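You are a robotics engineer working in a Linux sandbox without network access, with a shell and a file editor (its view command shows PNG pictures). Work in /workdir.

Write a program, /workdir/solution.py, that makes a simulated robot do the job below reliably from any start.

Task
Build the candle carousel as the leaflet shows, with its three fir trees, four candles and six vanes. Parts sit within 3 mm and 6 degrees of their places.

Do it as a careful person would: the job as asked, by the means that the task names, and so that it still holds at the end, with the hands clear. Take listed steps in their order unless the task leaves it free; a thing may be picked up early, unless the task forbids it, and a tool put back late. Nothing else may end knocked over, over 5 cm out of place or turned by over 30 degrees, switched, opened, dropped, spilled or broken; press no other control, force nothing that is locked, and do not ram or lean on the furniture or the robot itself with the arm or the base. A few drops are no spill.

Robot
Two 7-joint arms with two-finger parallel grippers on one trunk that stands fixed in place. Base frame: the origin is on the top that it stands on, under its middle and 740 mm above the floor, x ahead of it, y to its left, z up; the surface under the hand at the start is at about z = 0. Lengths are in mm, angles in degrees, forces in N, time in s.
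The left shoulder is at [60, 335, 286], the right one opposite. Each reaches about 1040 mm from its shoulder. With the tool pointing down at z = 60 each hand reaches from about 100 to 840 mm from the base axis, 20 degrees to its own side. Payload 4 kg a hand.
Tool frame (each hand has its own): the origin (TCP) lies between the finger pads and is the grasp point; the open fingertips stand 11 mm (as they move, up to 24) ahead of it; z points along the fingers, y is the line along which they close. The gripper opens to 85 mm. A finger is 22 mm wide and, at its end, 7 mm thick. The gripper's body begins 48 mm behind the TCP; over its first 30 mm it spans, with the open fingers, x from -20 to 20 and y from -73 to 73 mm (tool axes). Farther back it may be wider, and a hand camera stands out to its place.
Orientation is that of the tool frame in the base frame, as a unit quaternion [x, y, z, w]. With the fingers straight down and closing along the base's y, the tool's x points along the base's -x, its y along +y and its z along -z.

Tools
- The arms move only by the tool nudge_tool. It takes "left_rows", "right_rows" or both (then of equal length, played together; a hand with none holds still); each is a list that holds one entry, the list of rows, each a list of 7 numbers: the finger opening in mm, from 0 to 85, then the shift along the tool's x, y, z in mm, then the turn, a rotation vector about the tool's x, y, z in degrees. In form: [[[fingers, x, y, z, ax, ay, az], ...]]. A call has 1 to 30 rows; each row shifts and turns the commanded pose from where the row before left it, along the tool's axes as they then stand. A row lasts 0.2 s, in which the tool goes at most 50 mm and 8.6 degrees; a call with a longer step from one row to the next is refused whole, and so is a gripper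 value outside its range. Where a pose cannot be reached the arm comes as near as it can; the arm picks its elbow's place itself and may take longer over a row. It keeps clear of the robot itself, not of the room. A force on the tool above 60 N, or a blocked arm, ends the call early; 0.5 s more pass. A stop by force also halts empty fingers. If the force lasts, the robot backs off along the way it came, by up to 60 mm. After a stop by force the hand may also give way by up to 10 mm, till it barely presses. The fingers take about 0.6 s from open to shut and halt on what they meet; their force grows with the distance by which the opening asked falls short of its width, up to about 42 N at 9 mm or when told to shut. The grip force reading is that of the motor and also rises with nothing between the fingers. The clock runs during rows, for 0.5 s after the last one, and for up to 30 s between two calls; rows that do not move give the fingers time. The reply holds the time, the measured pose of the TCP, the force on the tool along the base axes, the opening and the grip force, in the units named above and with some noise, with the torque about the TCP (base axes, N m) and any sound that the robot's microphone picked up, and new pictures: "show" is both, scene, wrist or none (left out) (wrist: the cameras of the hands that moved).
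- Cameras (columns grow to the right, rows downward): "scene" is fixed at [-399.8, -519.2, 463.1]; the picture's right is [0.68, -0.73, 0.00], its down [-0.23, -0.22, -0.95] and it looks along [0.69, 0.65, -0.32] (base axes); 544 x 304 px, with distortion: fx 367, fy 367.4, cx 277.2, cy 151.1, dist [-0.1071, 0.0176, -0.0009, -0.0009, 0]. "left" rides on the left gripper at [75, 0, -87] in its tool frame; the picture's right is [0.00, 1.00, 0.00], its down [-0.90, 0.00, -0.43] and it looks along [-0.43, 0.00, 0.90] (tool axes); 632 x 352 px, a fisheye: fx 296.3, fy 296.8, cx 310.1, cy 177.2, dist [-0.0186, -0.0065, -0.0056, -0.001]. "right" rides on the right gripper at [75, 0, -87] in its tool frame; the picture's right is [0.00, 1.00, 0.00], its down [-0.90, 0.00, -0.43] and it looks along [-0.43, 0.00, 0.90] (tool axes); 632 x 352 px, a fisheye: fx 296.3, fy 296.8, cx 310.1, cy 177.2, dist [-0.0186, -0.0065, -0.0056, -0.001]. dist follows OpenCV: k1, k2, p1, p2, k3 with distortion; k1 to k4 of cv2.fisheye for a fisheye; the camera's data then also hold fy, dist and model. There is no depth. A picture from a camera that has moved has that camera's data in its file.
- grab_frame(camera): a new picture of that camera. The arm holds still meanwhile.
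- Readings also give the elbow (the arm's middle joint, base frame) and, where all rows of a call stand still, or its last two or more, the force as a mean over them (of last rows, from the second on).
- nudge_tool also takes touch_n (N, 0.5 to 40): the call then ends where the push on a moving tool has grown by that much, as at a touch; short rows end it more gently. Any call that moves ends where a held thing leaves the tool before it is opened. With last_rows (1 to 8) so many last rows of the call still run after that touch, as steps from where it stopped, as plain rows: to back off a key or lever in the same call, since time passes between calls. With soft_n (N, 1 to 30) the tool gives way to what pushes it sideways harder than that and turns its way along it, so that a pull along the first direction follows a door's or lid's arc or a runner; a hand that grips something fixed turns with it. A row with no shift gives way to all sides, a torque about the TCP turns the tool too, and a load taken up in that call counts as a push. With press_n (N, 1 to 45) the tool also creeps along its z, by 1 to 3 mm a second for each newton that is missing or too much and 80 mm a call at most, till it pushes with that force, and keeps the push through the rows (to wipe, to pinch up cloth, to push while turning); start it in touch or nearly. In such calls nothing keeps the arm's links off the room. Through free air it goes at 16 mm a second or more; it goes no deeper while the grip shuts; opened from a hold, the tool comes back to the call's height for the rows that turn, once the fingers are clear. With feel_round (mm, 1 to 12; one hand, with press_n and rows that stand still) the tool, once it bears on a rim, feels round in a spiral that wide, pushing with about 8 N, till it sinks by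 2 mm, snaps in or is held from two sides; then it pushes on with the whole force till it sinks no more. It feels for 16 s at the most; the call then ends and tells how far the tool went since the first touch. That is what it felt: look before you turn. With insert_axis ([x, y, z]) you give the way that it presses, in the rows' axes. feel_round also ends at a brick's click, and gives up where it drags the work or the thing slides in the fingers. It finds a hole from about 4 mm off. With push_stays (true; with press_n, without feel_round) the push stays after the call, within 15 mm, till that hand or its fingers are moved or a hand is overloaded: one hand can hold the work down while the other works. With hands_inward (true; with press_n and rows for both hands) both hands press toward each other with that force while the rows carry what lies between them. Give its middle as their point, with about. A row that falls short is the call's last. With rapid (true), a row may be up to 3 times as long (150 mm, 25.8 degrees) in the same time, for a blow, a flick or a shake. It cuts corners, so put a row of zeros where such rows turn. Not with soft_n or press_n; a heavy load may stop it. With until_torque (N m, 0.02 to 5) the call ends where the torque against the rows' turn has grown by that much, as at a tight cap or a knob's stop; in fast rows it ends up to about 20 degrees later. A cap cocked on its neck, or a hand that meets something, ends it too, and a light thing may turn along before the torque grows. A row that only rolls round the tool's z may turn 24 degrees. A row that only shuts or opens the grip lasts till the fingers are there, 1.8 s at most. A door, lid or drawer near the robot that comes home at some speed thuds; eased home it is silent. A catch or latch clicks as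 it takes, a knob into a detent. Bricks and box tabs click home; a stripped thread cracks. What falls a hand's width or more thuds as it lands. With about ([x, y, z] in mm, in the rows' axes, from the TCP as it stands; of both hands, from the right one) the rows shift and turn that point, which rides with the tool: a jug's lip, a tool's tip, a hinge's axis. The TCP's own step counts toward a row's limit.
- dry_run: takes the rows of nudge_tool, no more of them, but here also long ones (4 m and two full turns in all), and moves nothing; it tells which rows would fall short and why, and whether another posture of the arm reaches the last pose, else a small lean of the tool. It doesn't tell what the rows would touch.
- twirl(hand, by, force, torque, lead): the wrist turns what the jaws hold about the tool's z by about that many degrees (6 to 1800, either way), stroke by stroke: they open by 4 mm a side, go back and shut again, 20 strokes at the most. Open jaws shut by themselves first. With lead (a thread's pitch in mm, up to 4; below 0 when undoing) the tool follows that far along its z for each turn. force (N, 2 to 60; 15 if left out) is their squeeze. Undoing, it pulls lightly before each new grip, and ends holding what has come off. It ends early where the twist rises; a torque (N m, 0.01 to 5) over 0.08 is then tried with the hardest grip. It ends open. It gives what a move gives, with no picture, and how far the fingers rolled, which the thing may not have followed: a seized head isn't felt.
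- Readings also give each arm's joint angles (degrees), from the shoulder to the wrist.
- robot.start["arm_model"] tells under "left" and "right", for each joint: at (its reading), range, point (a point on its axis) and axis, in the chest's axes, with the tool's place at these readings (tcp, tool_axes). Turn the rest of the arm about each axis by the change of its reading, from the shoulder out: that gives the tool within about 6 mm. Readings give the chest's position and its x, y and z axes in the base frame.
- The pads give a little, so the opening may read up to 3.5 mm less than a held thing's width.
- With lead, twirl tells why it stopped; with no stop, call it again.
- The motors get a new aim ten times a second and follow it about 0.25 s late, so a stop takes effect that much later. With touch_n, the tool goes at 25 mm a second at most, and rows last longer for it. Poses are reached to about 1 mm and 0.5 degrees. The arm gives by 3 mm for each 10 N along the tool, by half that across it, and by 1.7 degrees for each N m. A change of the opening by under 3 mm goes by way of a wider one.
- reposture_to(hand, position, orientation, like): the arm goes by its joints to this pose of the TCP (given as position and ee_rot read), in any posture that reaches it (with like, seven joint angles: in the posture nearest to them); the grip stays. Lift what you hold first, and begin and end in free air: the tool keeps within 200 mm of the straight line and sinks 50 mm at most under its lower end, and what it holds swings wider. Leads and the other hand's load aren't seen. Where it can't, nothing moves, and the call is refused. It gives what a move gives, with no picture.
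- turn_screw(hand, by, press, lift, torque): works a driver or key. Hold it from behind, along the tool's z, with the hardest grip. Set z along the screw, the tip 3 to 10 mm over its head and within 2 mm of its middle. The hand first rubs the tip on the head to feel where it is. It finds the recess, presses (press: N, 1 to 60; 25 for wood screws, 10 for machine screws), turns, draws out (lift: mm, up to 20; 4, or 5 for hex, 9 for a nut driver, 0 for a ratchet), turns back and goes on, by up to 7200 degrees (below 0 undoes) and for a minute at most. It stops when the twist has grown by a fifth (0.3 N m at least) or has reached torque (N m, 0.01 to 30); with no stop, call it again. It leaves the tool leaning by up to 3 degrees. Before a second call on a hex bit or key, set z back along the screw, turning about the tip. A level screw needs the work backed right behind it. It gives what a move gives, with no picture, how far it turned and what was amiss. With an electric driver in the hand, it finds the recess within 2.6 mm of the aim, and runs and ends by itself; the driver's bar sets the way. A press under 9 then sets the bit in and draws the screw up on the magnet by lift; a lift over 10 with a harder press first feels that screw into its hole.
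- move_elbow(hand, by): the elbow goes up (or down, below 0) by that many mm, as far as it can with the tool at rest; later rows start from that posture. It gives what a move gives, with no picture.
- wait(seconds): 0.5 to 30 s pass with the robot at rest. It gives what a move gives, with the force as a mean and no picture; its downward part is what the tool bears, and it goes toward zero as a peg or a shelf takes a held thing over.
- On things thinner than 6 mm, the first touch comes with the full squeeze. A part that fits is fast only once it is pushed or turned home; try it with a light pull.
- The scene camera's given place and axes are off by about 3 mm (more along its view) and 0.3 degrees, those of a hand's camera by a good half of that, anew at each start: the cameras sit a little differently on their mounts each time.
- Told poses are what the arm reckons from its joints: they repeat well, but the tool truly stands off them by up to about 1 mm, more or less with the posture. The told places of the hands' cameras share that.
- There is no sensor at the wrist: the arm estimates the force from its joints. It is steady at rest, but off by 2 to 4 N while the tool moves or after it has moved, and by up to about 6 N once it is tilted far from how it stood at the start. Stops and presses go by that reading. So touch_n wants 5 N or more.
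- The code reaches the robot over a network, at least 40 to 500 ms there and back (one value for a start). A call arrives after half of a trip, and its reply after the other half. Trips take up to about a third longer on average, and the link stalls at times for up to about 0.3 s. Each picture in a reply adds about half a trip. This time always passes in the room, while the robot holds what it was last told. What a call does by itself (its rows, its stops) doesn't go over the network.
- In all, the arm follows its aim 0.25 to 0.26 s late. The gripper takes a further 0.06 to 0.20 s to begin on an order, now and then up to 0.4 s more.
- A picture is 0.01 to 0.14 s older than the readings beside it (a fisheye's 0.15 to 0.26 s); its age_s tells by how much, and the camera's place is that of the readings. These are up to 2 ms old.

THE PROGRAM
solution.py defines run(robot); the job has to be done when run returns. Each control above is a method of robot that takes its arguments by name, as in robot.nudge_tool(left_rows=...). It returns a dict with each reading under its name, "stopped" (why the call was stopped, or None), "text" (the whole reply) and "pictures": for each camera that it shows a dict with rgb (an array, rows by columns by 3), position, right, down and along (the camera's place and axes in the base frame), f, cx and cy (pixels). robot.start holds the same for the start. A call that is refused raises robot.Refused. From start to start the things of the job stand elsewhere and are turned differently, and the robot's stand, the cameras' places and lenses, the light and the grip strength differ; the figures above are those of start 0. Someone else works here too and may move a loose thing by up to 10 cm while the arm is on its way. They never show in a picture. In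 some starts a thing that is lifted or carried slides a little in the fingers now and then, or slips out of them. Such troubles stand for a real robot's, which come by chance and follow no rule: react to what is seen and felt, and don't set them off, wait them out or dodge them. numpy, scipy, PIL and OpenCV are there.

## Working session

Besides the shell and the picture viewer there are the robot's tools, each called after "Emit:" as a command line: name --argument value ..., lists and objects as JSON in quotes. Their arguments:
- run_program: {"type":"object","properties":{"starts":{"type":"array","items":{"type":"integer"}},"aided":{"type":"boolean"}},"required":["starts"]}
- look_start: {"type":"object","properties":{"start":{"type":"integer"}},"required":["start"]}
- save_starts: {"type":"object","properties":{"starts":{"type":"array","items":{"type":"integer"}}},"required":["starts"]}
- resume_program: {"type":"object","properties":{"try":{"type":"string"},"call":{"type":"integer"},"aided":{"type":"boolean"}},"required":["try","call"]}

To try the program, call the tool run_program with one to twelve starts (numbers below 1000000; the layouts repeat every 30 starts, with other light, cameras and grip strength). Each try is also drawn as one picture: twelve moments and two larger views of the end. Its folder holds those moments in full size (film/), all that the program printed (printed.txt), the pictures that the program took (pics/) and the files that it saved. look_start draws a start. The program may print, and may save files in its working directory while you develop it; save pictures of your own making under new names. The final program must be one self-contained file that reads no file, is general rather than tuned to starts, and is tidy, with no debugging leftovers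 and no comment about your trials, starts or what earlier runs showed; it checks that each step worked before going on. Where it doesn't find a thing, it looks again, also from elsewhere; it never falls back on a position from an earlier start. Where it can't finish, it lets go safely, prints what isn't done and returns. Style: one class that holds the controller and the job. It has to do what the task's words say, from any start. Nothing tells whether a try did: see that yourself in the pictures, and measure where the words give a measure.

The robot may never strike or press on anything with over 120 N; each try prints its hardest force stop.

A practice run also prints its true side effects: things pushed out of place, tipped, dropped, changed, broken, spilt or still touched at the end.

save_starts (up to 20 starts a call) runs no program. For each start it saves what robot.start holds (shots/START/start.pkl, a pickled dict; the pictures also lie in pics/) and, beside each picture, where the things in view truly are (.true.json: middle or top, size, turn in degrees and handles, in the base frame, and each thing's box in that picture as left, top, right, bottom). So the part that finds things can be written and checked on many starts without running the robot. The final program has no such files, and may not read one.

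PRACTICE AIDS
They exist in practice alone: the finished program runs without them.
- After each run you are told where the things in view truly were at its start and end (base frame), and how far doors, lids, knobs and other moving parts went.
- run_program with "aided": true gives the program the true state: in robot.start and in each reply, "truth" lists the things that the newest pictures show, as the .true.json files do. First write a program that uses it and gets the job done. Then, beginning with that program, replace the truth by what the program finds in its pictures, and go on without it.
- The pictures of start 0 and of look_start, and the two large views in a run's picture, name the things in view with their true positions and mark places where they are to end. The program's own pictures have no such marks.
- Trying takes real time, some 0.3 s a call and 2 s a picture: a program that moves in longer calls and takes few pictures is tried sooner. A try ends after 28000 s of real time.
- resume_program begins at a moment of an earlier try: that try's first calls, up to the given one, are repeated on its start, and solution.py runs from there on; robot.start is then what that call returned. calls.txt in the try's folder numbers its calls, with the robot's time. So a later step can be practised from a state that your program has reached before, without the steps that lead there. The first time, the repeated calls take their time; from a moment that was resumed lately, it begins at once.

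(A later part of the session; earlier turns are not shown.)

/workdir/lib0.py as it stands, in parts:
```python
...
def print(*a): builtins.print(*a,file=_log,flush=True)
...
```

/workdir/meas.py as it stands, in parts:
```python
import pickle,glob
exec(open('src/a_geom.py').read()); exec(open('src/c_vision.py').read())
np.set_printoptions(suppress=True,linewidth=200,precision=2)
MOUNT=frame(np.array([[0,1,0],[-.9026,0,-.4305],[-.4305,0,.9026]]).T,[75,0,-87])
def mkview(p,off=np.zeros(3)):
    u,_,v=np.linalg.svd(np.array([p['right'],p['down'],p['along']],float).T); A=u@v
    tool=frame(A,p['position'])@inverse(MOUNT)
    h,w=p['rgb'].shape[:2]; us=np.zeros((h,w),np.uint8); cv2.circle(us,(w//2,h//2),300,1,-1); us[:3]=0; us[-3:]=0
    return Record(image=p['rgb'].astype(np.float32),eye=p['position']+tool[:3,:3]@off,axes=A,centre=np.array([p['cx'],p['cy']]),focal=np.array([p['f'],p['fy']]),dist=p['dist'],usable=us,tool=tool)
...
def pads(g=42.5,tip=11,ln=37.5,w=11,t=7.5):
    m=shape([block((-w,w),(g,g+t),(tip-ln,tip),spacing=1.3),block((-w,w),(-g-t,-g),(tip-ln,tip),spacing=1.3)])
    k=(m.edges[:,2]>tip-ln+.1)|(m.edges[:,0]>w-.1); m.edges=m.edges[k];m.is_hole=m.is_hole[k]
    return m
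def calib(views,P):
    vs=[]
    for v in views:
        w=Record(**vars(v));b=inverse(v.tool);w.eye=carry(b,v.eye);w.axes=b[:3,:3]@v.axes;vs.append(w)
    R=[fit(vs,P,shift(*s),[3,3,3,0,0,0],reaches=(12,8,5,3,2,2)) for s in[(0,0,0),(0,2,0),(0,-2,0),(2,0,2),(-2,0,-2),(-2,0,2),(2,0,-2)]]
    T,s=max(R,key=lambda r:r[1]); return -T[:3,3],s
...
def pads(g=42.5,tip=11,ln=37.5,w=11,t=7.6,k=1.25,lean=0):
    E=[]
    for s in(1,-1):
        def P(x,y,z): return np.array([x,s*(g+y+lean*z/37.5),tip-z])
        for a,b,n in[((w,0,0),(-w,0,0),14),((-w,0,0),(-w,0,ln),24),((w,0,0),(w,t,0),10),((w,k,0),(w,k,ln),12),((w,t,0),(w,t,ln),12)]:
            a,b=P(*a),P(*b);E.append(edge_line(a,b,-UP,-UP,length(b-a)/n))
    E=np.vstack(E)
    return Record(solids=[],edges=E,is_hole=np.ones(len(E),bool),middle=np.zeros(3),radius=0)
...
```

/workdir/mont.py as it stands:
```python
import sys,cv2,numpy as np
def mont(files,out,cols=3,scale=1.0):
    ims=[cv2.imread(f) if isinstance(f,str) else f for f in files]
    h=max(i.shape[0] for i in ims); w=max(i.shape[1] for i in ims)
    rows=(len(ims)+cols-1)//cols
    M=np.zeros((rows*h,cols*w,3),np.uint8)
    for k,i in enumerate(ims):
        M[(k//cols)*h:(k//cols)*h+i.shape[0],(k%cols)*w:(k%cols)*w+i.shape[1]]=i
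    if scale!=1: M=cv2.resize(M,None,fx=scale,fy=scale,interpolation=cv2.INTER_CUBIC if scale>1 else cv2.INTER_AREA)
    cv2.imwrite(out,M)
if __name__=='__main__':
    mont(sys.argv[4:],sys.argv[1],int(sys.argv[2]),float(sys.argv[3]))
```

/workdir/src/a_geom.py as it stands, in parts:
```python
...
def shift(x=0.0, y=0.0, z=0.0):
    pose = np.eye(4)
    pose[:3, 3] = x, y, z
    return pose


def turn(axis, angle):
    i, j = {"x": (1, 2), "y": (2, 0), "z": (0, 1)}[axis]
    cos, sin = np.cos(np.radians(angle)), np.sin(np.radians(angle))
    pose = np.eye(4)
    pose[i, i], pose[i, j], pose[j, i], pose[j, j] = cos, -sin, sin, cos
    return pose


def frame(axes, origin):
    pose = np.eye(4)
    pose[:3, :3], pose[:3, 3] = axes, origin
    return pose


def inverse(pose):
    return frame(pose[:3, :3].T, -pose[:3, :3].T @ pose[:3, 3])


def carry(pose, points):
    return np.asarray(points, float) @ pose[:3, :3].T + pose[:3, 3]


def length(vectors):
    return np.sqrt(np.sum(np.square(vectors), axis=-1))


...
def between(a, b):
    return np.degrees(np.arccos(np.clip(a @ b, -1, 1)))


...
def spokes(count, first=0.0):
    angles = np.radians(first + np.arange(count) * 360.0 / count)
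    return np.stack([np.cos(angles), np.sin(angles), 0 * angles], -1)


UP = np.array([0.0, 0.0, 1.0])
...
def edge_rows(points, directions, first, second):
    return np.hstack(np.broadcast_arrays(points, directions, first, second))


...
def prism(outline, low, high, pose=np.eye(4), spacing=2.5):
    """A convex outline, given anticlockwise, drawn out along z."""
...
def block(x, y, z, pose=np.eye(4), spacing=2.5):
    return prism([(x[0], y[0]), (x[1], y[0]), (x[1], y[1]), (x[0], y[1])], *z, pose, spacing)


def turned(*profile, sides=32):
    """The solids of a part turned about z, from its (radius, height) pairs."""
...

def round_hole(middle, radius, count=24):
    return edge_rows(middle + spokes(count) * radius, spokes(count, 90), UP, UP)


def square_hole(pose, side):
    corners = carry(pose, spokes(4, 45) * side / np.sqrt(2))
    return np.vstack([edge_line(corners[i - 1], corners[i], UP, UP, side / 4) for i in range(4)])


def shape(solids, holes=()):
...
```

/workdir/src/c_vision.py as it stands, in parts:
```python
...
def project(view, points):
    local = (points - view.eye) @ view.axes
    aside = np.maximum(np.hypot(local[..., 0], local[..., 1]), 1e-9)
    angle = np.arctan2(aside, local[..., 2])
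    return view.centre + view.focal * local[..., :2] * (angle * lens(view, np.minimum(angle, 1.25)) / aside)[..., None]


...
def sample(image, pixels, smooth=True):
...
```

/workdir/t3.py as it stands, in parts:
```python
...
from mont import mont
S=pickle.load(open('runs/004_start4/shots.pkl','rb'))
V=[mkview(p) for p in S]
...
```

View /workdir/v/a.png

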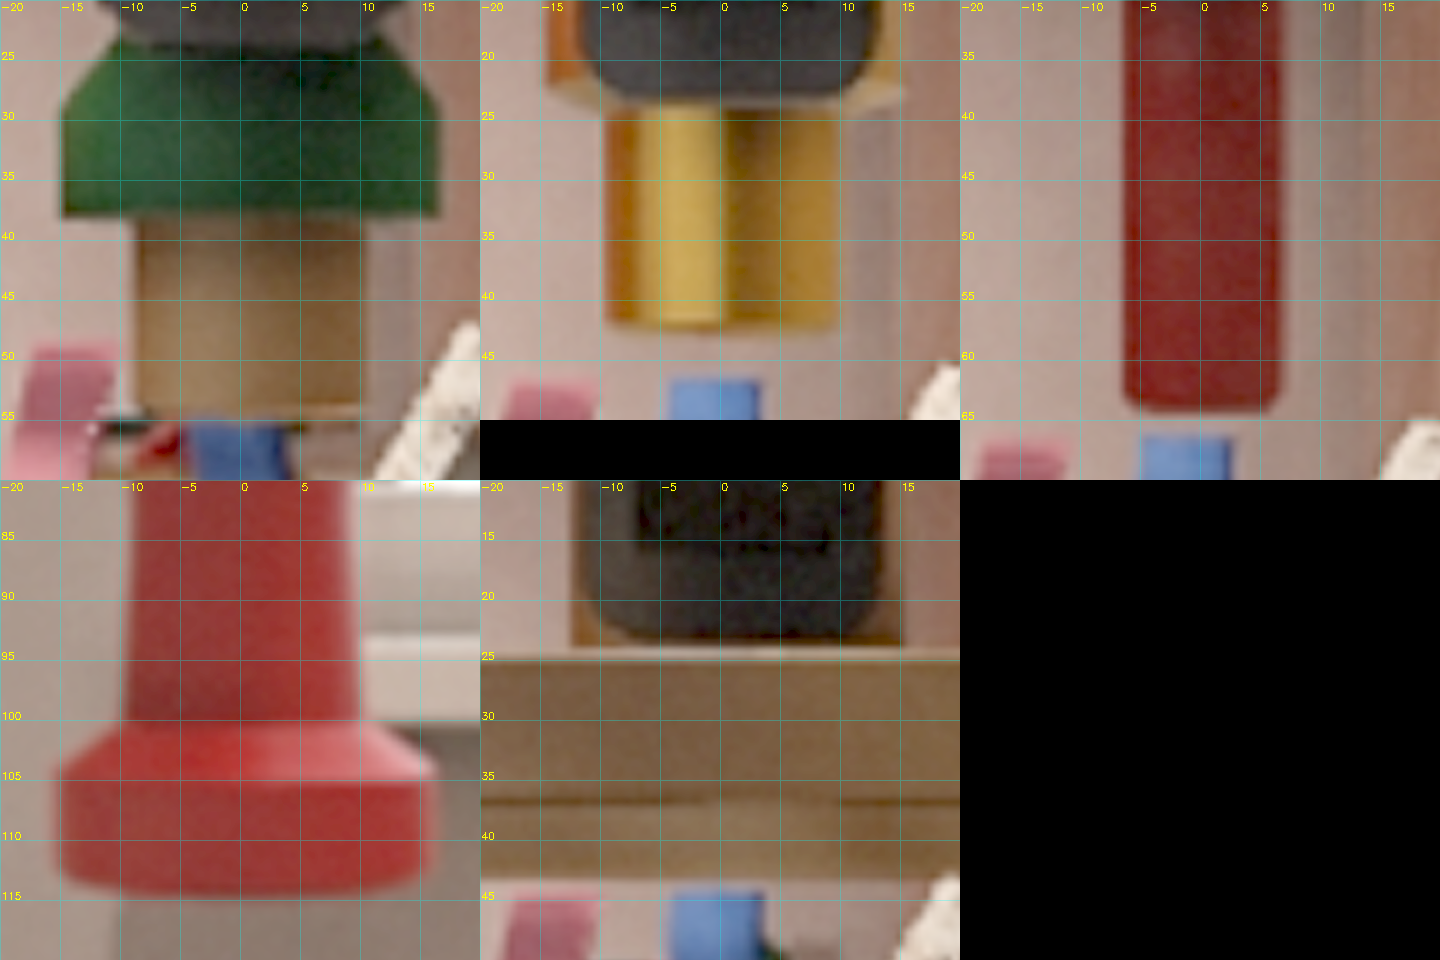

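```bash
cd /workdir && cat > t6.py <<'EOF'
exec(open('meas.py').read())
from scipy.spatial import Delaunay
BLADE=[(38,-6.6),(93,-20),(98,-17),(104,-5),(104,5),(98,17),(93,20),(38,6.6)]
M=dict(vane=shape([block((-6,38),(-6,6),(-6,6)),block((-4,4),(-4,4),(-21.5,-6)),prism(BLADE,-1.5,1.5,turn('x',35.5))]),
tree=shape(turned((9.7,0),(9.7,16),(16,16),(16,24),(11.5,32),(13,32),(13,40),(8.8,51),(8.8,60),(1,69))),
socket=shape(turned((9.7,0),(9.7,20),(15,20),(15,30))),
hub=shape(turned((39,0),(39,22),(11,22),(11,40),(9,42))),tt=shape(turned((62,0),(62,12),(14,12),(14,34))))
for n,m in M.items():
    c=np.zeros(3);V=0
    for s in m.solids:
        t=s.corners[Delaunay(s.corners).simplices];v=abs(np.linalg.det(t[:,1:]-t[:,:1]))/6;c+=v@t.mean(1);V+=v.sum()
    c/=V;H=ConvexHull(m.corners);print(n,c,V);seen=set()
    for e,s in zip(H.equations,H.simplices):
        h=-(e[:3]@c+e[3]);p=c+e[:3]*h
        if (H.equations[:,:3]@p+H.equations[:,3]).max()<1e-6:
            up=-e[:3]
            k=(round(np.degrees(np.arctan2(up[1],up[2])),1),round(-np.degrees(np.arcsin(up[0])),1),round(h,1)) if n=='vane' else (round(between(up,UP)),round(h,1))
            if k not in seen: seen.add(k);print('  ',k)
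EOF
python3 t6.py; python3 - <<'EOF'
import json,glob,collections
C=collections.Counter()
for f in glob.glob('/workdir/shots/*/pics/*.true.json'):
    d=json.load(open(f)); T=d if isinstance(d,list) else d.get('things',[])
    for t in T: C[(t['name'],t.get('tilt'),tuple(t.get('size',())),tuple(sorted(set(t)-{'name','centre','size','yaw','tilt','foot_top_z','box'})))]+=1
for k,v in C.most_common(): print(v,k)
EOF
```

```text
vane [39.62  0.   -1.08] 12668.0
   (np.float64(-82.0), np.float64(-5.1), np.float64(10.6))
   (np.float64(162.3), np.float64(-0.0), np.float64(8.6))
   (np.float64(124.2), np.float64(0.0), np.float64(8.9))
   (np.float64(-48.0), np.float64(7.4), np.float64(11.9))
   (np.float64(-40.4), np.float64(9.7), np.float64(11.9))
   (np.float64(0.0), np.float64(-82.6), np.float64(45.9))
   (np.float64(-0.0), np.float64(90.0), np.float64(64.4))
   (np.float64(0.0), np.float64(-90.0), np.float64(45.6))
tree [-0.    0.   29.62] 27197.775900654862
   (101, np.float64(14.6))
   (0, np.float64(29.6))
   (180, np.float64(39.4))
socket [-0.    0.   18.17] 12897.187080099819
   (75, np.float64(14.0))
   (0, np.float64(18.2))
   (180, np.float64(11.8))
hub [ 0.    0.   12.38] 111874.67522036344
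   (90, np.float64(38.8))
   (146, np.float64(29.6))
   (0, np.float64(12.4))
   (180, np.float64(29.6))
tt [0.   0.   7.45] 157445.69347989612
   (90, np.float64(61.7))
   (0, np.float64(7.5))
   (180, np.float64(26.5))
360 ('brass candle socket', 0, (30.0, 30.0, 30.0), ())
360 ('small red candle', 0, (14.0, 14.0, 77.0), ())
267 ('wooden fir tree', 0, (32.0, 32.0, 69.0), ())
90 ('carousel base', 0, (230.0, 230.0, 224.0), ())
90 ('carousel turntable', 0, (124.0, 124.0, 34.0), ())
90 ('turned column', 0, (32.0, 32.0, 110.0), ())
90 ('fan hub', 0, (78.0, 78.0, 42.0), ())
84 ('fan vane', 82, (110.0, 34.0, 35.0), ())
9 ('fan vane', 3, (110.0, 34.0, 35.0), ())
```

```bash
cd /workdir && cat > src/b_parts.py <<'EOF'
# ---------------------------------------------------------------- the kit
# A part's origin is the middle of the end that goes in first; its z points up when it is in place.

TABLE, GREEN, RED, BRASS, PALE, DARK, OTHER = range(7)
BLADE = shift(z=21.5) @ turn("x", 35.5)
BLADE_EDGE = [(38, 6.6), (93, 20), (98, 17), (104, 5)]
BASE_HOLES = [shift(*spoke * 92 + UP * 28) for spoke in spokes(4, 45)]
TURNTABLE_HOLES = [shift(*spoke * 43 + UP * 12) for spoke in spokes(3)]
HUB_HOLES = [turn("z", angle) @ shift(28, 0, 22) for angle in range(0, 360, 60)]
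CANDLE_STANDS = [shift(x, 0, 8) for x in (-75, -25, 25, 75)]
VANE_STANDS = [turn("z", angle) @ shift(24, y, 30) for angle in (-90, 90) for y in (-68, 0, 68)]

SHAPES = {
    "base": shape(turned((115, 3), (115, 28), sides=64) + turned((16, 28), (16, 32.5))
                  + turned((2.8, 32.5), (2.8, 221.5), (1.2, 224), sides=16),
                  [round_hole(hole, 10.5) for hole in BASE_HOLES]),
    "turntable": shape(turned((62, 0), (62, 12), sides=64) + turned((14, 12), (14, 34)),
                       [round_hole(hole, 10.5) for hole in TURNTABLE_HOLES] + [round_hole(shift(z=34), 3.2)]),
    "tree": shape(turned((9.7, 0), (9.7, 16), (16, 16), (16, 24), (11.5, 32), (13, 32), (13, 40), (8.8, 51),
                         (8.8, 60), (1, 69))),
    "socket": shape(turned((9.7, 0), (9.7, 20), (15, 20), (15, 30)), [round_hole(shift(z=30), 8.7)]),
    "candle": shape(turned((6.9, 0), (6.9, 66), (3.5, 70), sides=24)),
    "column": shape(turned((15.8, 0), (15.8, 9), (9.4, 9), (9.4, 30), (10.8, 50), (10.8, 60), (9.4, 80), (9.4, 101),
                           (15.8, 101), (15.8, 110)), [round_hole(shift(z=110), 5.3)]),
    "hub": shape(turned((38.8, 0), (38.8, 22), sides=64) + turned((11, 22), (11, 40), (9, 42)),
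                 [square_hole(hole, 8.3) for hole in HUB_HOLES] + [round_hole(shift(z=42), 3.3)]),
    "vane": shape([block((-4, 4), (-4, 4), (0, 15.5)), block((-6, 38), (-6, 6), (15.5, 27.5)),
                   prism([(x, -y) for x, y in BLADE_EDGE] + BLADE_EDGE[::-1], -1.5, 1.5, BLADE)]),
    "candle rack": shape([block((-98, 98), (-22, 22), (0, 26), spacing=5)]),
    "vane rack": shape([block((-88, 88), (-38, 38), (0, 30), spacing=5)],
                       [square_hole(hole, 9) for hole in VANE_STANDS]),
}
EOF
python3 - <<'EOF'
s=open('src/a_geom.py').read()
s=s.replace("""def round_hole(middle, radius, count=24):
    return edge_rows(middle + spokes(count) * radius, spokes(count, 90), UP, UP)""","""def round_hole(pose, radius, count=24):
    return edge_rows(carry(pose, spokes(count) * radius), spokes(count, 90), UP, UP)""")
open('src/a_geom.py','w').write(s)
EOF
cat > t7.py <<'EOF'
exec(open('meas.py').read()); exec(open('src/b_parts.py').read())
import matplotlib; matplotlib.use('Agg'); import matplotlib.pyplot as plt
EOF
python3 t7.py
```

```text
Traceback (most recent call last):
  File "/workdir/t7.py", line 2, in <module>
    import matplotlib; matplotlib.use('Agg'); import matplotlib.pyplot as plt
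    ^^^^^^^^^^^^^^^^^
ModuleNotFoundError: No module named 'matplotlib'
```

```bash
cd /workdir && cat > t7.py <<'EOF'
exec(open('meas.py').read()); exec(open('src/b_parts.py').read())
from mont import mont
NAMES={'carousel base':'base','carousel turntable':'turntable','wooden fir tree':'tree','brass candle socket':'socket','small red candle':'candle','turned column':'column','fan hub':'hub','fan vane':'vane'}
def tpose(t):
    k=NAMES[t['name']];c=t['centre']
    if k!='vane': return k,shift(c[0],c[1],t['foot_top_z'][0])@turn('z',t['yaw'])
    R=turn('z',t['yaw'])@(turn('y',-5.1)@turn('x',-82) if t['tilt']>45 else turn('y',3))
    return k,shift(*c)@R@shift(-49,0,-17)
def sil(v,m,T):
    im=np.zeros(v.usable.shape,np.uint8)
    for s in m.solids: cv2.fillConvexPoly(im,cv2.convexHull((project(v,carry(T,s.edges[:,:3]))*8).round().astype(np.int32)),1,8,3)
    return im
D={k:[] for k in list(NAMES.values())+['table']}
for f in sorted(glob.glob('runs/007*/shots.pkl'))+['runs/004_start4/shots.pkl']:
    S=pickle.load(open(f,'rb'))
    for h in('left','right'):
        P=[p for p in S if p['hand']==h]
        if not P: continue
        o,_=calib([mkview(p) for p in P[:2]],pads());V=[mkview(p,o) for p in P]
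        for v in V: cv2.fillPoly(v.usable,[np.array([[50,352],[100,270],[170,205],[230,205],[240,260],[225,352]]),np.array([[580,352],[530,270],[450,205],[390,205],[385,260],[400,352]])],0); v.usable[335:]=0
        W=[]
        for v,p in zip(V,P):
            b=p['truth'][0]['centre'];g=np.array([(x,b[1]+y,0) for x in range(150,480,8) for y in range(-480,480,8)]);u=project(v,g);c=sample(cv2.GaussianBlur(v.image,(0,0),.8),u)[sample(v.usable,u,False)>0]
            W.append(np.median(c,0))
        W=np.array(W);w=np.median(W,0);print(f[5:16],h,w,np.log(W[:,0]/W[:,1])[:5],np.log(W[:,1]/W[:,2])[:5],W[:5,1].round())
        for v,p in zip(V,P):
            L=np.log((cv2.GaussianBlur(v.image,(0,0),.8)/w)+.03)
            for t in p['truth']:
                k,T=tpose(t);m=cv2.erode(sil(v,SHAPES[k],T),np.ones((5,5)))*v.usable
                c=L[m>0]
                if len(c): D[k].append(c[np.random.randint(len(c),size=200)])
            D['table'].append(L[v.usable>0][::40])
ims=[]
for mode in(0,1):
  for k in('table','base','hub','turntable','vane','socket','candle','column'):
    c=np.vstack(D[k]);a=c[:,0]-c[:,1] if mode==0 else (c[:,1]+1.6)/1.6;b=c[:,1]-c[:,2]
    H=np.histogram2d(b,a,bins=(180,180),range=((-.3,1.5),(-.3,1.5)))[0];H=np.log1p(H);im=cv2.applyColorMap((H/H.max()*255).astype(np.uint8),cv2.COLORMAP_INFERNO);im=cv2.resize(im,None,fx=2.4,fy=2.4,interpolation=0)
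    for g in np.arange(0,1.5,.2):
        u=int((g+.3)*240);im[u,::3]=200;im[::3,u]=200;cv2.putText(im,'%.1f'%g,(0,u),0,.4,(255,255,255));cv2.putText(im,'%.1f'%(g if mode==0 else np.exp(g*1.6-1.6)),(u,425),0,.4,(255,255,255))
    cv2.putText(im,k,(300,20),0,.6,(255,255,255));ims.append(im)
mont(ims,'v/a.png',4)
EOF
python3 t7.py
```

```text
007_start0/ left [135.05 130.3  122.14] [0.03 0.04 0.09] [0.05 0.06 0.04] [137. 130. 119.]
007_start0/ right [119.18 115.31 110.88] [0.01 0.03 0.03] [0.03 0.05 0.07] [114. 115. 129.]
007_start10 left [118.97 112.87 102.07] [0.05 0.05] [0.09 0.11] [105. 121.]
007_start10 right [124.87 114.84 104.1 ] [0.13 0.07 0.08] [0.14 0.1  0.12] [110. 115. 121.]
007_start12 left [135.89 133.33 121.09] [0.02 0.02] [0.08 0.11] [127. 140.]
007_start12 right [141.57 133.81 118.32] [0.07 0.05 0.05] [0.12 0.07 0.11] [134. 120. 135.]
007_start16 left [143.1  149.69 141.7 ] [-0.04 -0.05 -0.02 -0.05] [0.06 0.05 0.1  0.07] [148. 152. 121. 157.]
007_start16 right [118.21 116.13 101.88] [0.02 0.02] [0.13 0.14] [115. 117.]
007_start18 left [135.31 136.47 129.89] [ 0.   -0.   -0.01 -0.01 -0.01] [0.03 0.03 0.05 0.05 0.02] [131. 145. 136. 135. 152.]
007_start18 right [148.93 151.6  149.28] [-0.02] [0.02] [152.]
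007_start21 left [114.13 112.7  108.22] [-0.01 -0.01  0.05] [0.07 0.09 0.04] [116. 112. 113.]
007_start21 right [114.8  111.23 105.53] [0.03 0.03] [0.04 0.06] [113. 109.]
007_start24 left [142.14 137.64 126.61] [0.04 0.02] [0.09 0.08] [139. 136.]
007_start24 right [129.53 126.   117.48] [0.03 0.03 0.05] [0.07 0.09 0.08] [126. 124. 130.]
007_start26 left [136.19 125.62 108.91] [0.07 0.1  0.07 0.06] [0.14 0.14 0.12 0.13] [126. 125. 140. 118.]
007_start26 right [168.01 164.84 156.25] [0.02] [0.05] [165.]
007_start29 left [127.97 126.81 118.67] [ 0.01 -0.    0.06] [0.07 0.05 0.07] [127. 130. 107.]
007_start29 right [125.65 122.35 113.67] [0.03 0.03] [0.06 0.09] [114. 131.]
007_start5/ left [136.06 127.25 120.31] [0.06 0.05 0.09 0.07] [0.05 0.04 0.1  0.07] [132. 144. 121. 123.]
007_start5/ right [141.34 134.88 129.88] [0.06 0.04] [0.04 0.04] [125. 144.]
007_start8/ left [118.16 110.38  95.84] [0.08 0.06] [0.12 0.16] [103. 118.]
007_start8/ right [129.48 120.92 107.77] [0.1  0.07 0.07] [0.12 0.12 0.13] [107. 121. 125.]
007_start9/ left [118.29 108.64  98.69] [0.09 0.07 0.16] [0.1 0.1 0.1] [109. 137. 100.]
007_start9/ right [140.93 131.39 118.99] [0.06 0.08] [0.08 0.12] [133. 129.]
004_start4/ left [116.67 107.94  95.58] [0.13 0.03 0.02 0.03 0.06] [0.15 0.13 0.15 0.15 0.04] [ 91. 110. 121. 116.  85.]
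004_start4/ right [133.24 130.58 115.5 ] [0.02 0.07 0.05 0.08 0.01] [0.11 0.18 0.03 0.08 0.15] [131. 104. 131. 118. 134.]
```

View /workdir/v/a.png

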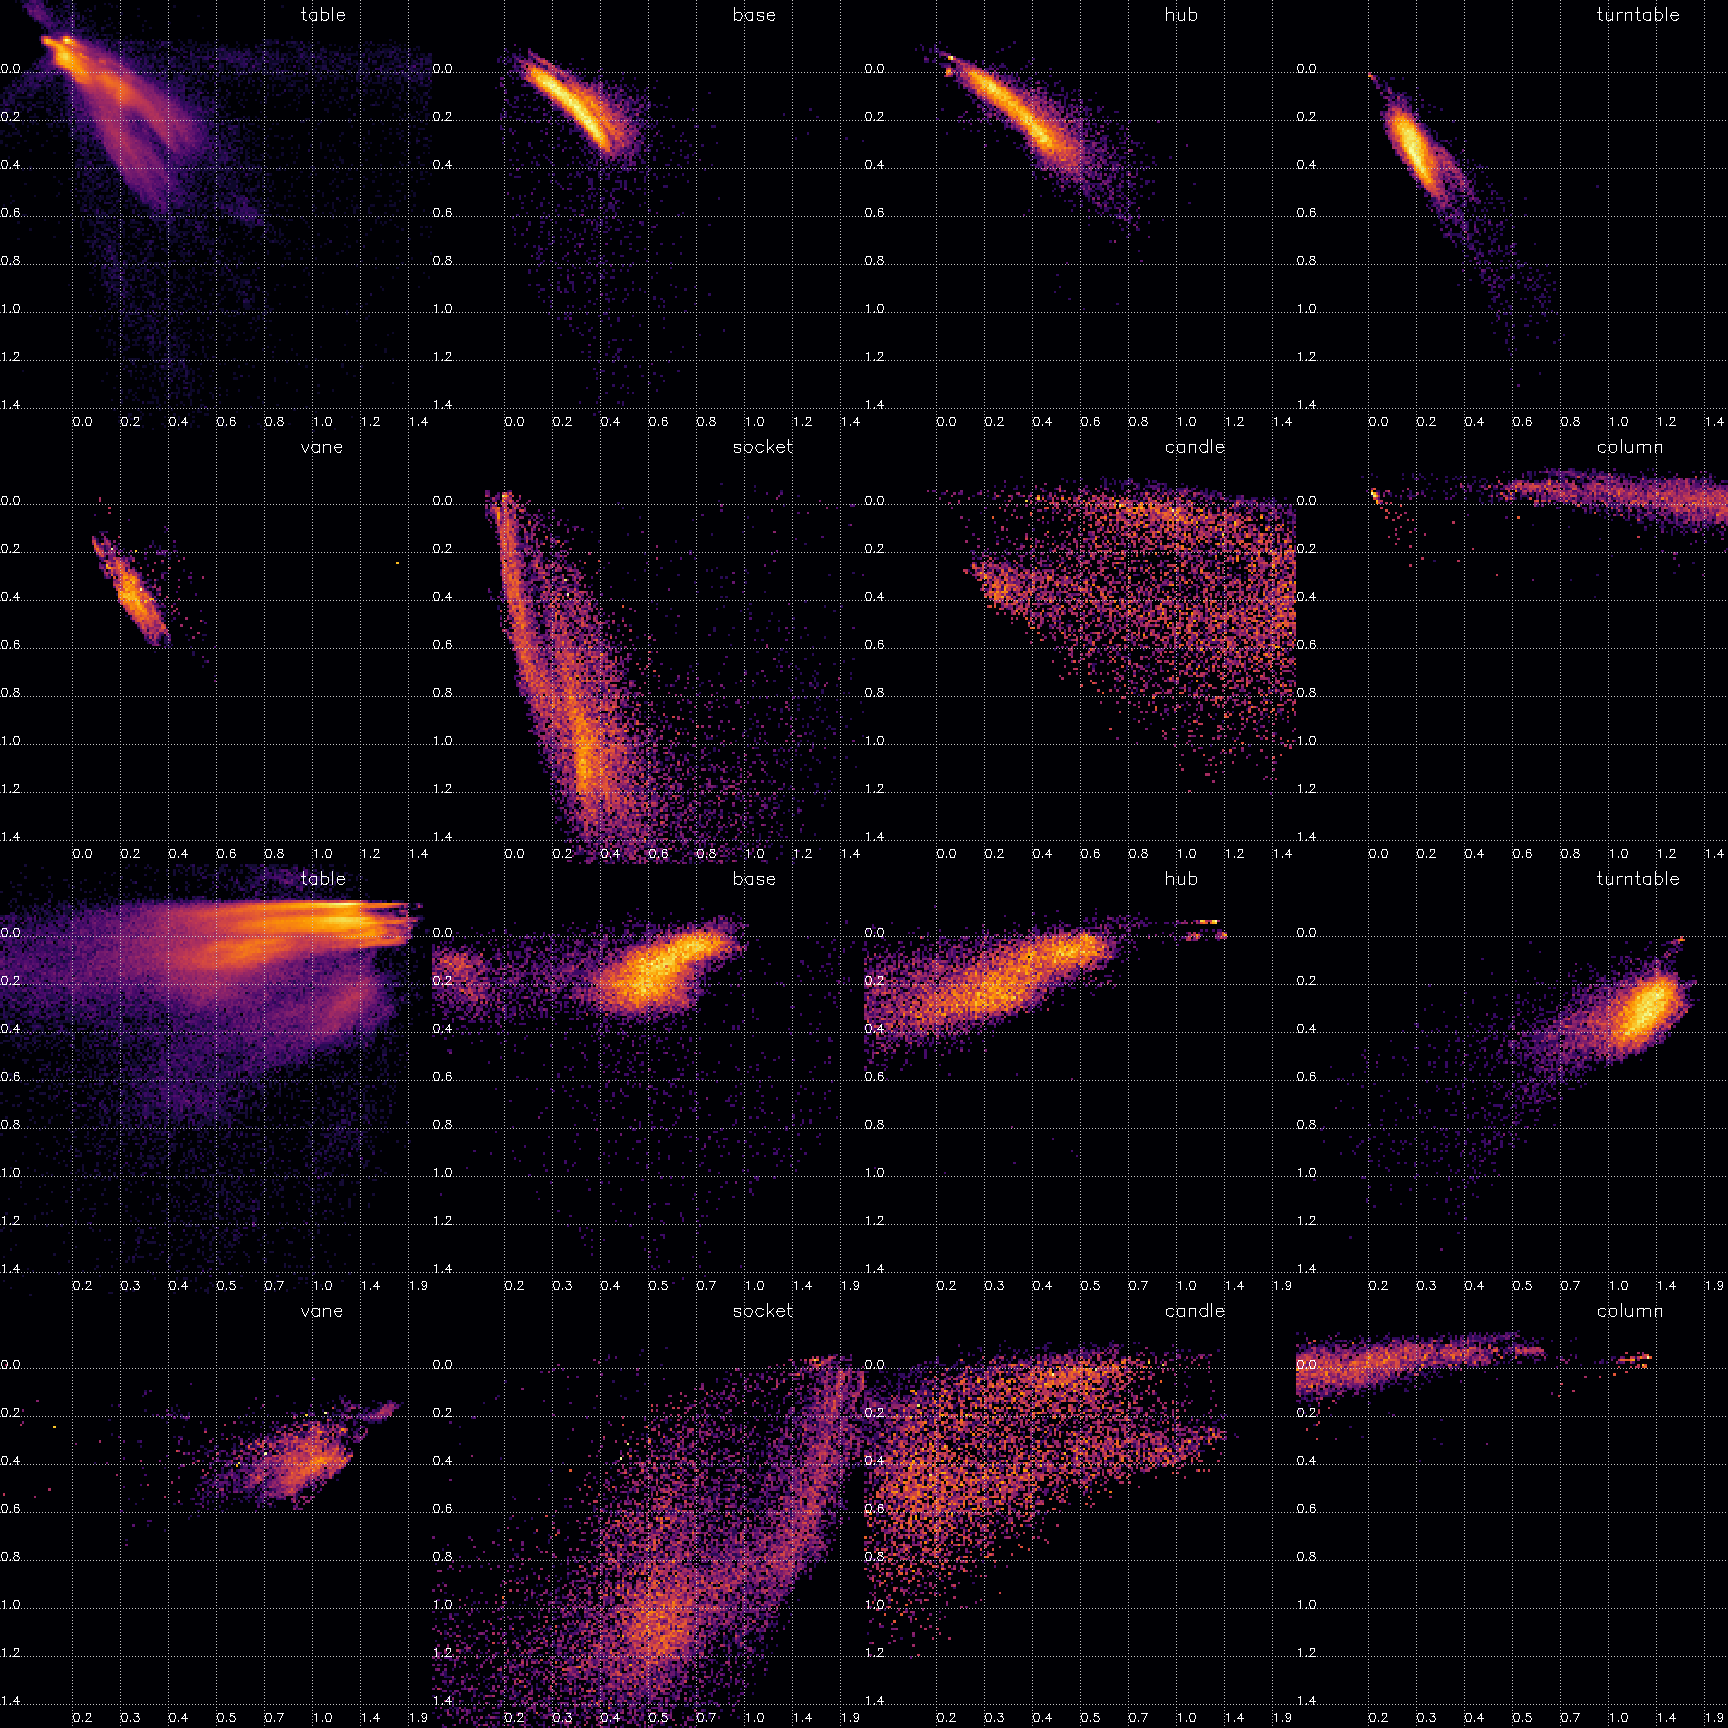

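```bash
cd /workdir && cat > src/d_view.py <<'EOF'
def finger(gap):
    """How far the fingertips stand ahead of the TCP, and the (y, z) of a finger's three outer joints."""
    swing = np.arcsin((gap / 2 - 5.5) / 57.5)
    tip = 57.5 * np.cos(swing) - 33
    crank = np.radians(33.3) - swing
    return tip, np.array([(gap / 2 + 7.7, tip - 44.5), (gap / 2 + 25.7, tip - 51),
                          (30.6 + 31.7 * np.cos(crank), -83.5 + 31.7 * np.sin(crank))])


def fill(view, mask, clouds, corner=(0, 0), value=1):
    """Paints the outline of each cloud of points into the mask."""
    for cloud in clouds:
        pixels = np.round((project(view, cloud) - corner) * 8).astype(np.int32)
        cv2.fillConvexPoly(mask, cv2.convexHull(pixels), value, cv2.LINE_8, 3)
    return mask


def beside_fingers(view, gap):
    """The part of a hand camera's picture that the lens lights and the hand does not hide."""
    height, width = view.image.shape[:2]
    usable = cv2.circle(np.zeros((height, width), np.uint8), (width // 2, height // 2), int(0.475 * width), 1, -1)
    usable[:3] = usable[-20:] = 0
    tip, (inner, outer, crank) = finger(gap)
    half = gap / 2
    pieces = [(11, [(half - 0.5, tip + 0.5), (half + 9, tip + 0.5), (half + 13, tip - 10), (half + 14, tip - 38),
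                    (half - 0.5, tip - 38)]),
              (15, [(half + 8, tip - 30), (half + 16, tip - 30), outer + (6, 5), crank + (8, 0), (half, -70)]),
              (20.5, [inner + (-6, 4), inner + (0, 7), inner + (7, 2), (25, -75), (7, -72)])]
    return fill(view, usable, [carry(view.tool, [(x, side * y, z) for x in (-wide, 0, wide) for y, z in outline])
                               for wide, outline in pieces for side in (1, -1)], value=0)


def colours(image, usable):
    """Sorts the pixels by material. The grey table, the least warm of the large areas, serves as white."""
    level = np.log(cv2.GaussianBlur(image, (0, 0), 0.8) + 4)
    tint = level[..., :2] - level[..., 1:]
    greyish = (usable > 0) & (np.abs(tint).max(2) < 0.25) & (level[..., 1] > np.log(45))
    white, bright = np.zeros(2), np.log(130)
    if greyish.sum() > 500:
        tints, levels = tint[greyish][::7], level[..., 1][greyish][::7]
        near = tints.sum(1) <= np.percentile(tints.sum(1), 30)
        for _ in range(3):
            white, bright = np.median(tints[near], 0), np.median(levels[near])
            near = length(tints - white) <= max(0.04, length(tints - white).min())
    red, yellow = np.moveaxis(tint - white, 2, 0)
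    shade = level[..., 1] - bright
    rules = {GREEN: (red < -0.25) & (yellow > 0.1),
             RED: red > 0.5 + 0.7 * np.maximum(yellow, 0),
             BRASS: (yellow > 0.16) & (yellow > 0.06 + 1.85 * red),
             PALE: (yellow > 0.16) & (yellow > 0.98 * red) & (shade > -1.5),
             DARK: (red > 0.07) & (shade < -0.15) | (shade < -1.2),
             TABLE: (np.hypot(red, yellow) < 0.085) & (shade > -0.9)}
    return np.select(list(rules.values()), list(rules), OTHER).astype(np.uint8)


def make_view(picture, gap, offset):
    """A hand camera's picture with all that is needed to measure in it. The offset corrects the camera's mount."""
    left, _, right = np.linalg.svd(np.array([picture["right"], picture["down"], picture["along"]], float).T)
    tool = frame(left @ right, picture["position"]) @ inverse(MOUNT)
    view = Record(image=np.asarray(picture["rgb"], np.float32), tool=tool, axes=left @ right,
                  eye=carry(tool, MOUNT[:3, 3] + offset), centre=np.array([picture["cx"], picture["cy"]]),
                  focal=np.array([picture["f"], picture["fy"]]), dist=picture["dist"])
    view.usable = beside_fingers(view, gap)
    view.colours = colours(view.image, view.usable)
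    return view


EOF
cat >> meas.py <<'EOF'
exec(open('src/b_parts.py').read()); exec(open('src/d_view.py').read())
from mont import mont
PAL=np.array([(170,170,170),(0,200,0),(0,0,255),(0,255,255),(90,160,230),(40,50,100),(255,120,0)],np.uint8)
def lab(v): return (PAL[v.colours]*np.where(v.usable>0,1,.35)[...,None]).astype(np.uint8)
def raw(v,g=.6):
    im=(255*(v.image[...,::-1]/255)**g).astype(np.uint8).copy(); im[cv2.morphologyEx(v.usable,cv2.MORPH_GRADIENT,np.ones((2,2)))>0]=(0,255,0); return im
EOF
cat > t1.py <<'EOF'
exec(open('meas.py').read())
import time
ims=[]
for f,I in(('006_start13',(9,14,26,30)),('007_start5',(0,3)),('007_start8',(1,3)),('004_start4',(21,13))):
    S=pickle.load(open(f'runs/{f}/shots.pkl','rb'))
    for i in I:
        p=S[i];o,s=calib([mkview(q) for q in S if q['hand']==p['hand'] and q.get('gaps',{}).get(p['hand'],85)>84][:2],pads())
        t=time.time();v=make_view(p,p.get('gaps',{}).get(p['hand'],85),o);t=time.time()-t;ims+=[raw(v),lab(v)]
print(t)
mont(ims,'v/a.png',4,.78)
EOF
python3 t1.py
```

```text
0.02281951904296875
```

View /workdir/v/a.png

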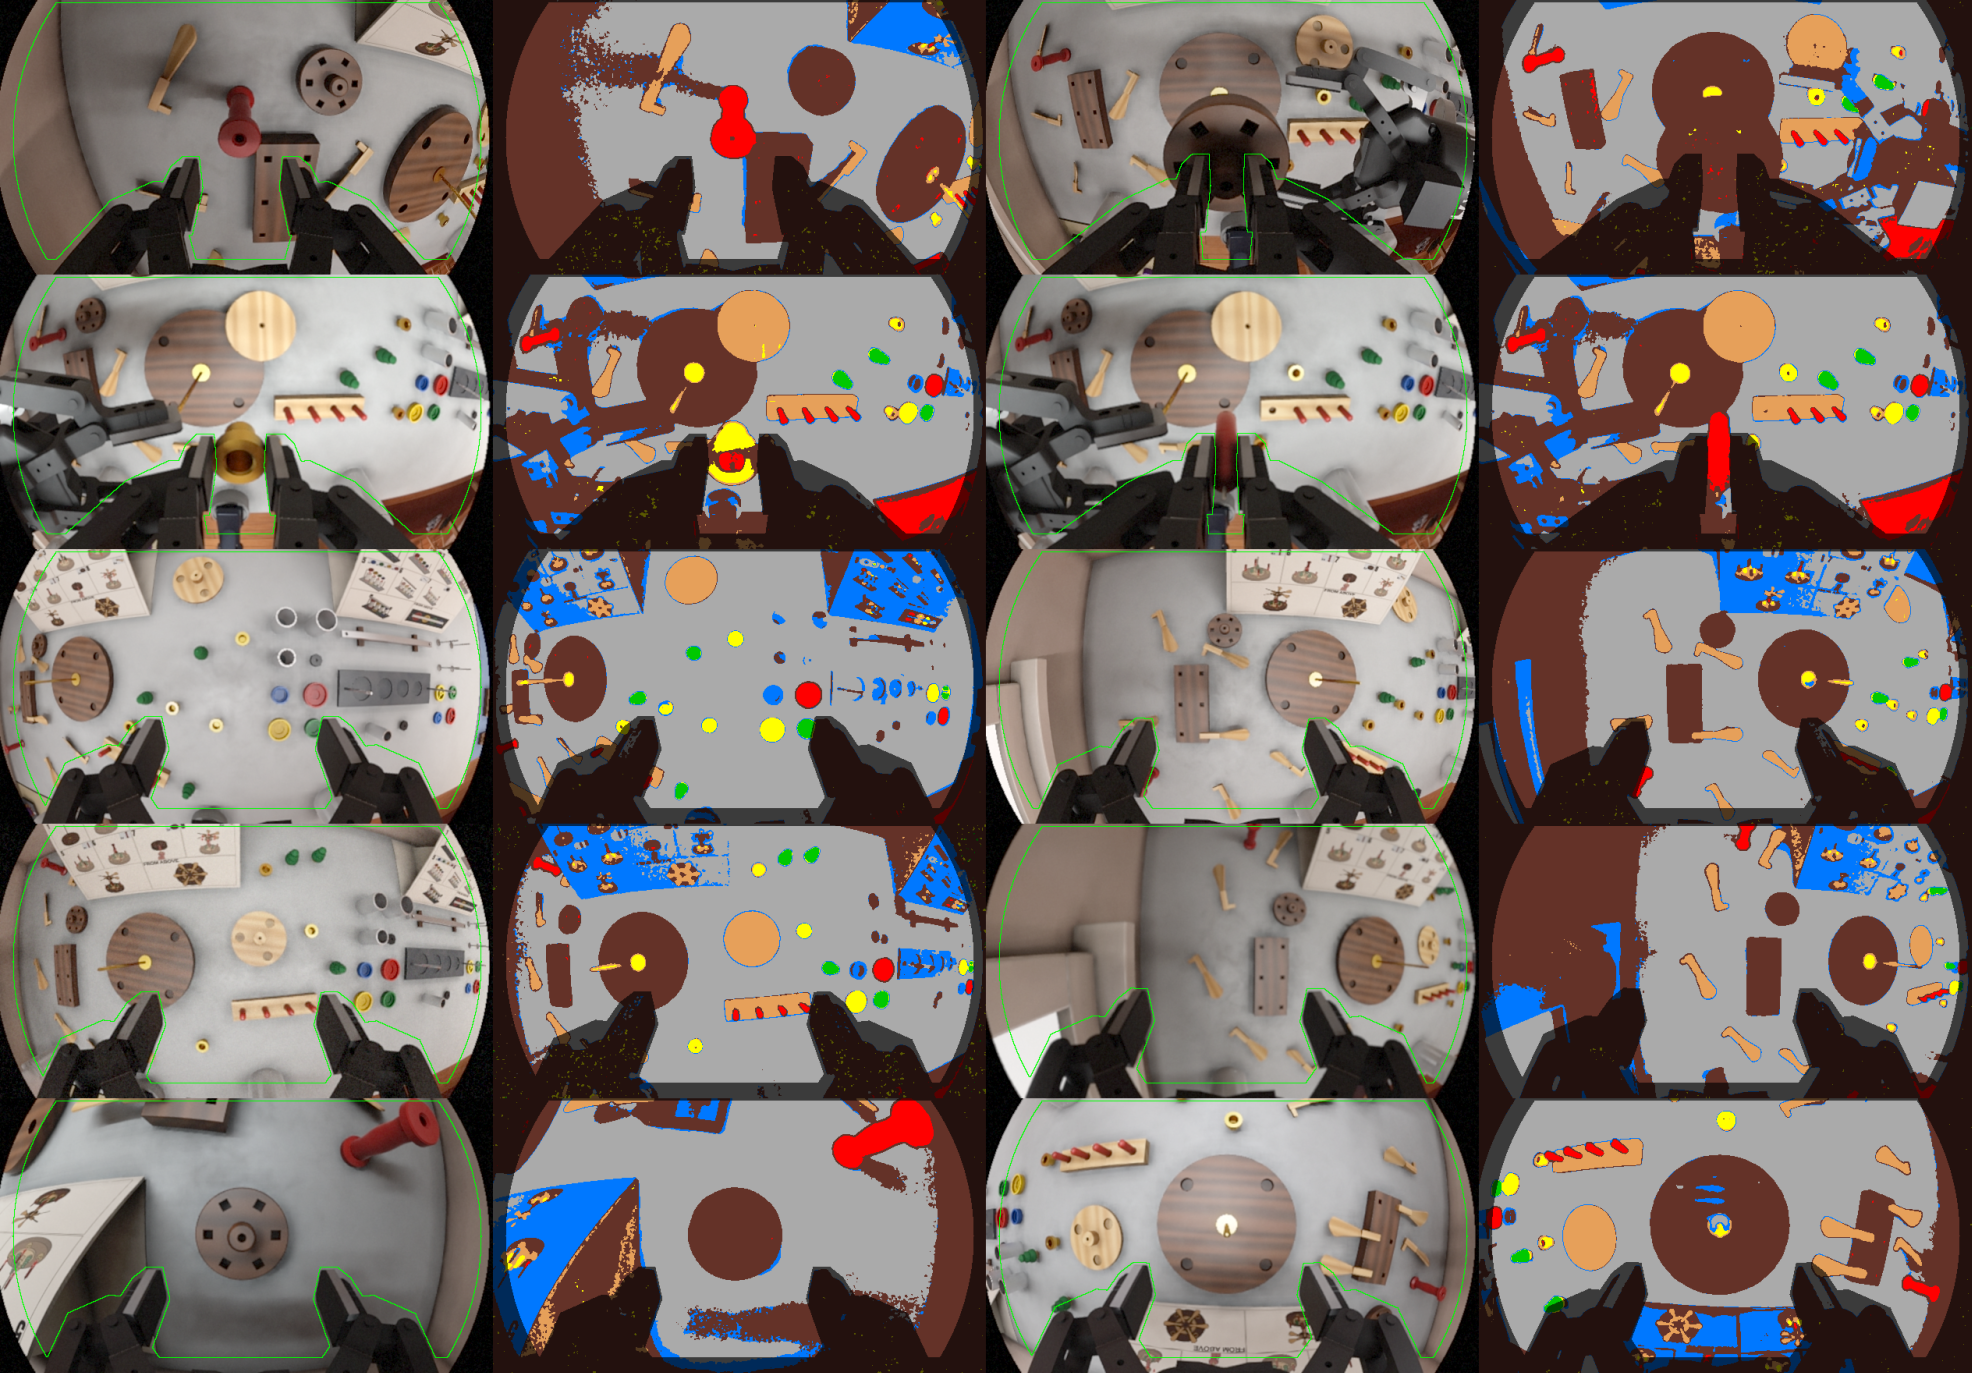

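```bash
cd /workdir && python3 - <<'EOF'
s=open('src/d_view.py').read()
s=s.replace("(15, [(half + 8, tip - 30), (half + 16, tip - 30), outer + (6, 5), crank + (8, 0), (half, -70)])","(14, [(half + 8, tip - 36), (half + 15, tip - 37), outer + (5, 4), crank + (7, 0), (half, -70)])")
s=s.replace("""             DARK: (red > 0.07) & (shade < -0.15) | (shade < -1.2),
             TABLE: (np.hypot(red, yellow) < 0.085) & (shade > -0.9)}
    return np.select(list(rules.values()), list(rules), OTHER).astype(np.uint8)""","""             DARK: (red > 0.04 - 0.14 * shade) & (shade < -0.15) | (shade < -1.6),
             TABLE: np.hypot(red, yellow) < 0.08 - 0.16 * np.minimum(shade, 0)}
    return np.select(list(rules.values()), list(rules), OTHER).astype(np.uint8), red.astype(np.float32), shade.astype(np.float32)""")
s=s.replace("view.colours = colours","view.colours, view.red, view.shade = colours")
open('src/d_view.py','w').write(s)
EOF
cat >> meas.py <<'EOF'
def load(f):
    S=pickle.load(open(f,'rb'));O={h:calib([mkview(q) for q in S if q['hand']==h][:2],pads())[0] for h in('left','right')}
    return S,[make_view(p,85,O[p['hand']]) for p in S]
EOF
cat > t1.py <<'EOF'
exec(open('meas.py').read())
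ims=[]
for f in sorted(glob.glob('runs/007*/shots.pkl')):
    S,V=load(f);by=S[0]['truth'][0]['centre'][1]
    G=np.stack(np.meshgrid(np.arange(900,-100,-3.),np.arange(by+750,by-850,-3.),[0.],indexing='ij'),-1)[:,:,0]
    A=0;W=1e-9
    for v in V:
        u=project(v,G);w=sample(v.usable,u,False)*(500/length(G-v.eye))**12;A=A+sample(v.image,u)*w[...,None];W=W+w
    im=(A/W[...,None])[...,::-1].astype(np.uint8).copy();cv2.putText(im,f[14:16]+' %d'%by,(5,325),0,.5,(0,255,0))
    for x in(750,550): im[(900-x)//3,::6]=(0,255,0)
    ims.append(im)
mont(ims,'v/a.png',3)
EOF
python3 t1.py
```

```text
(no output)
```

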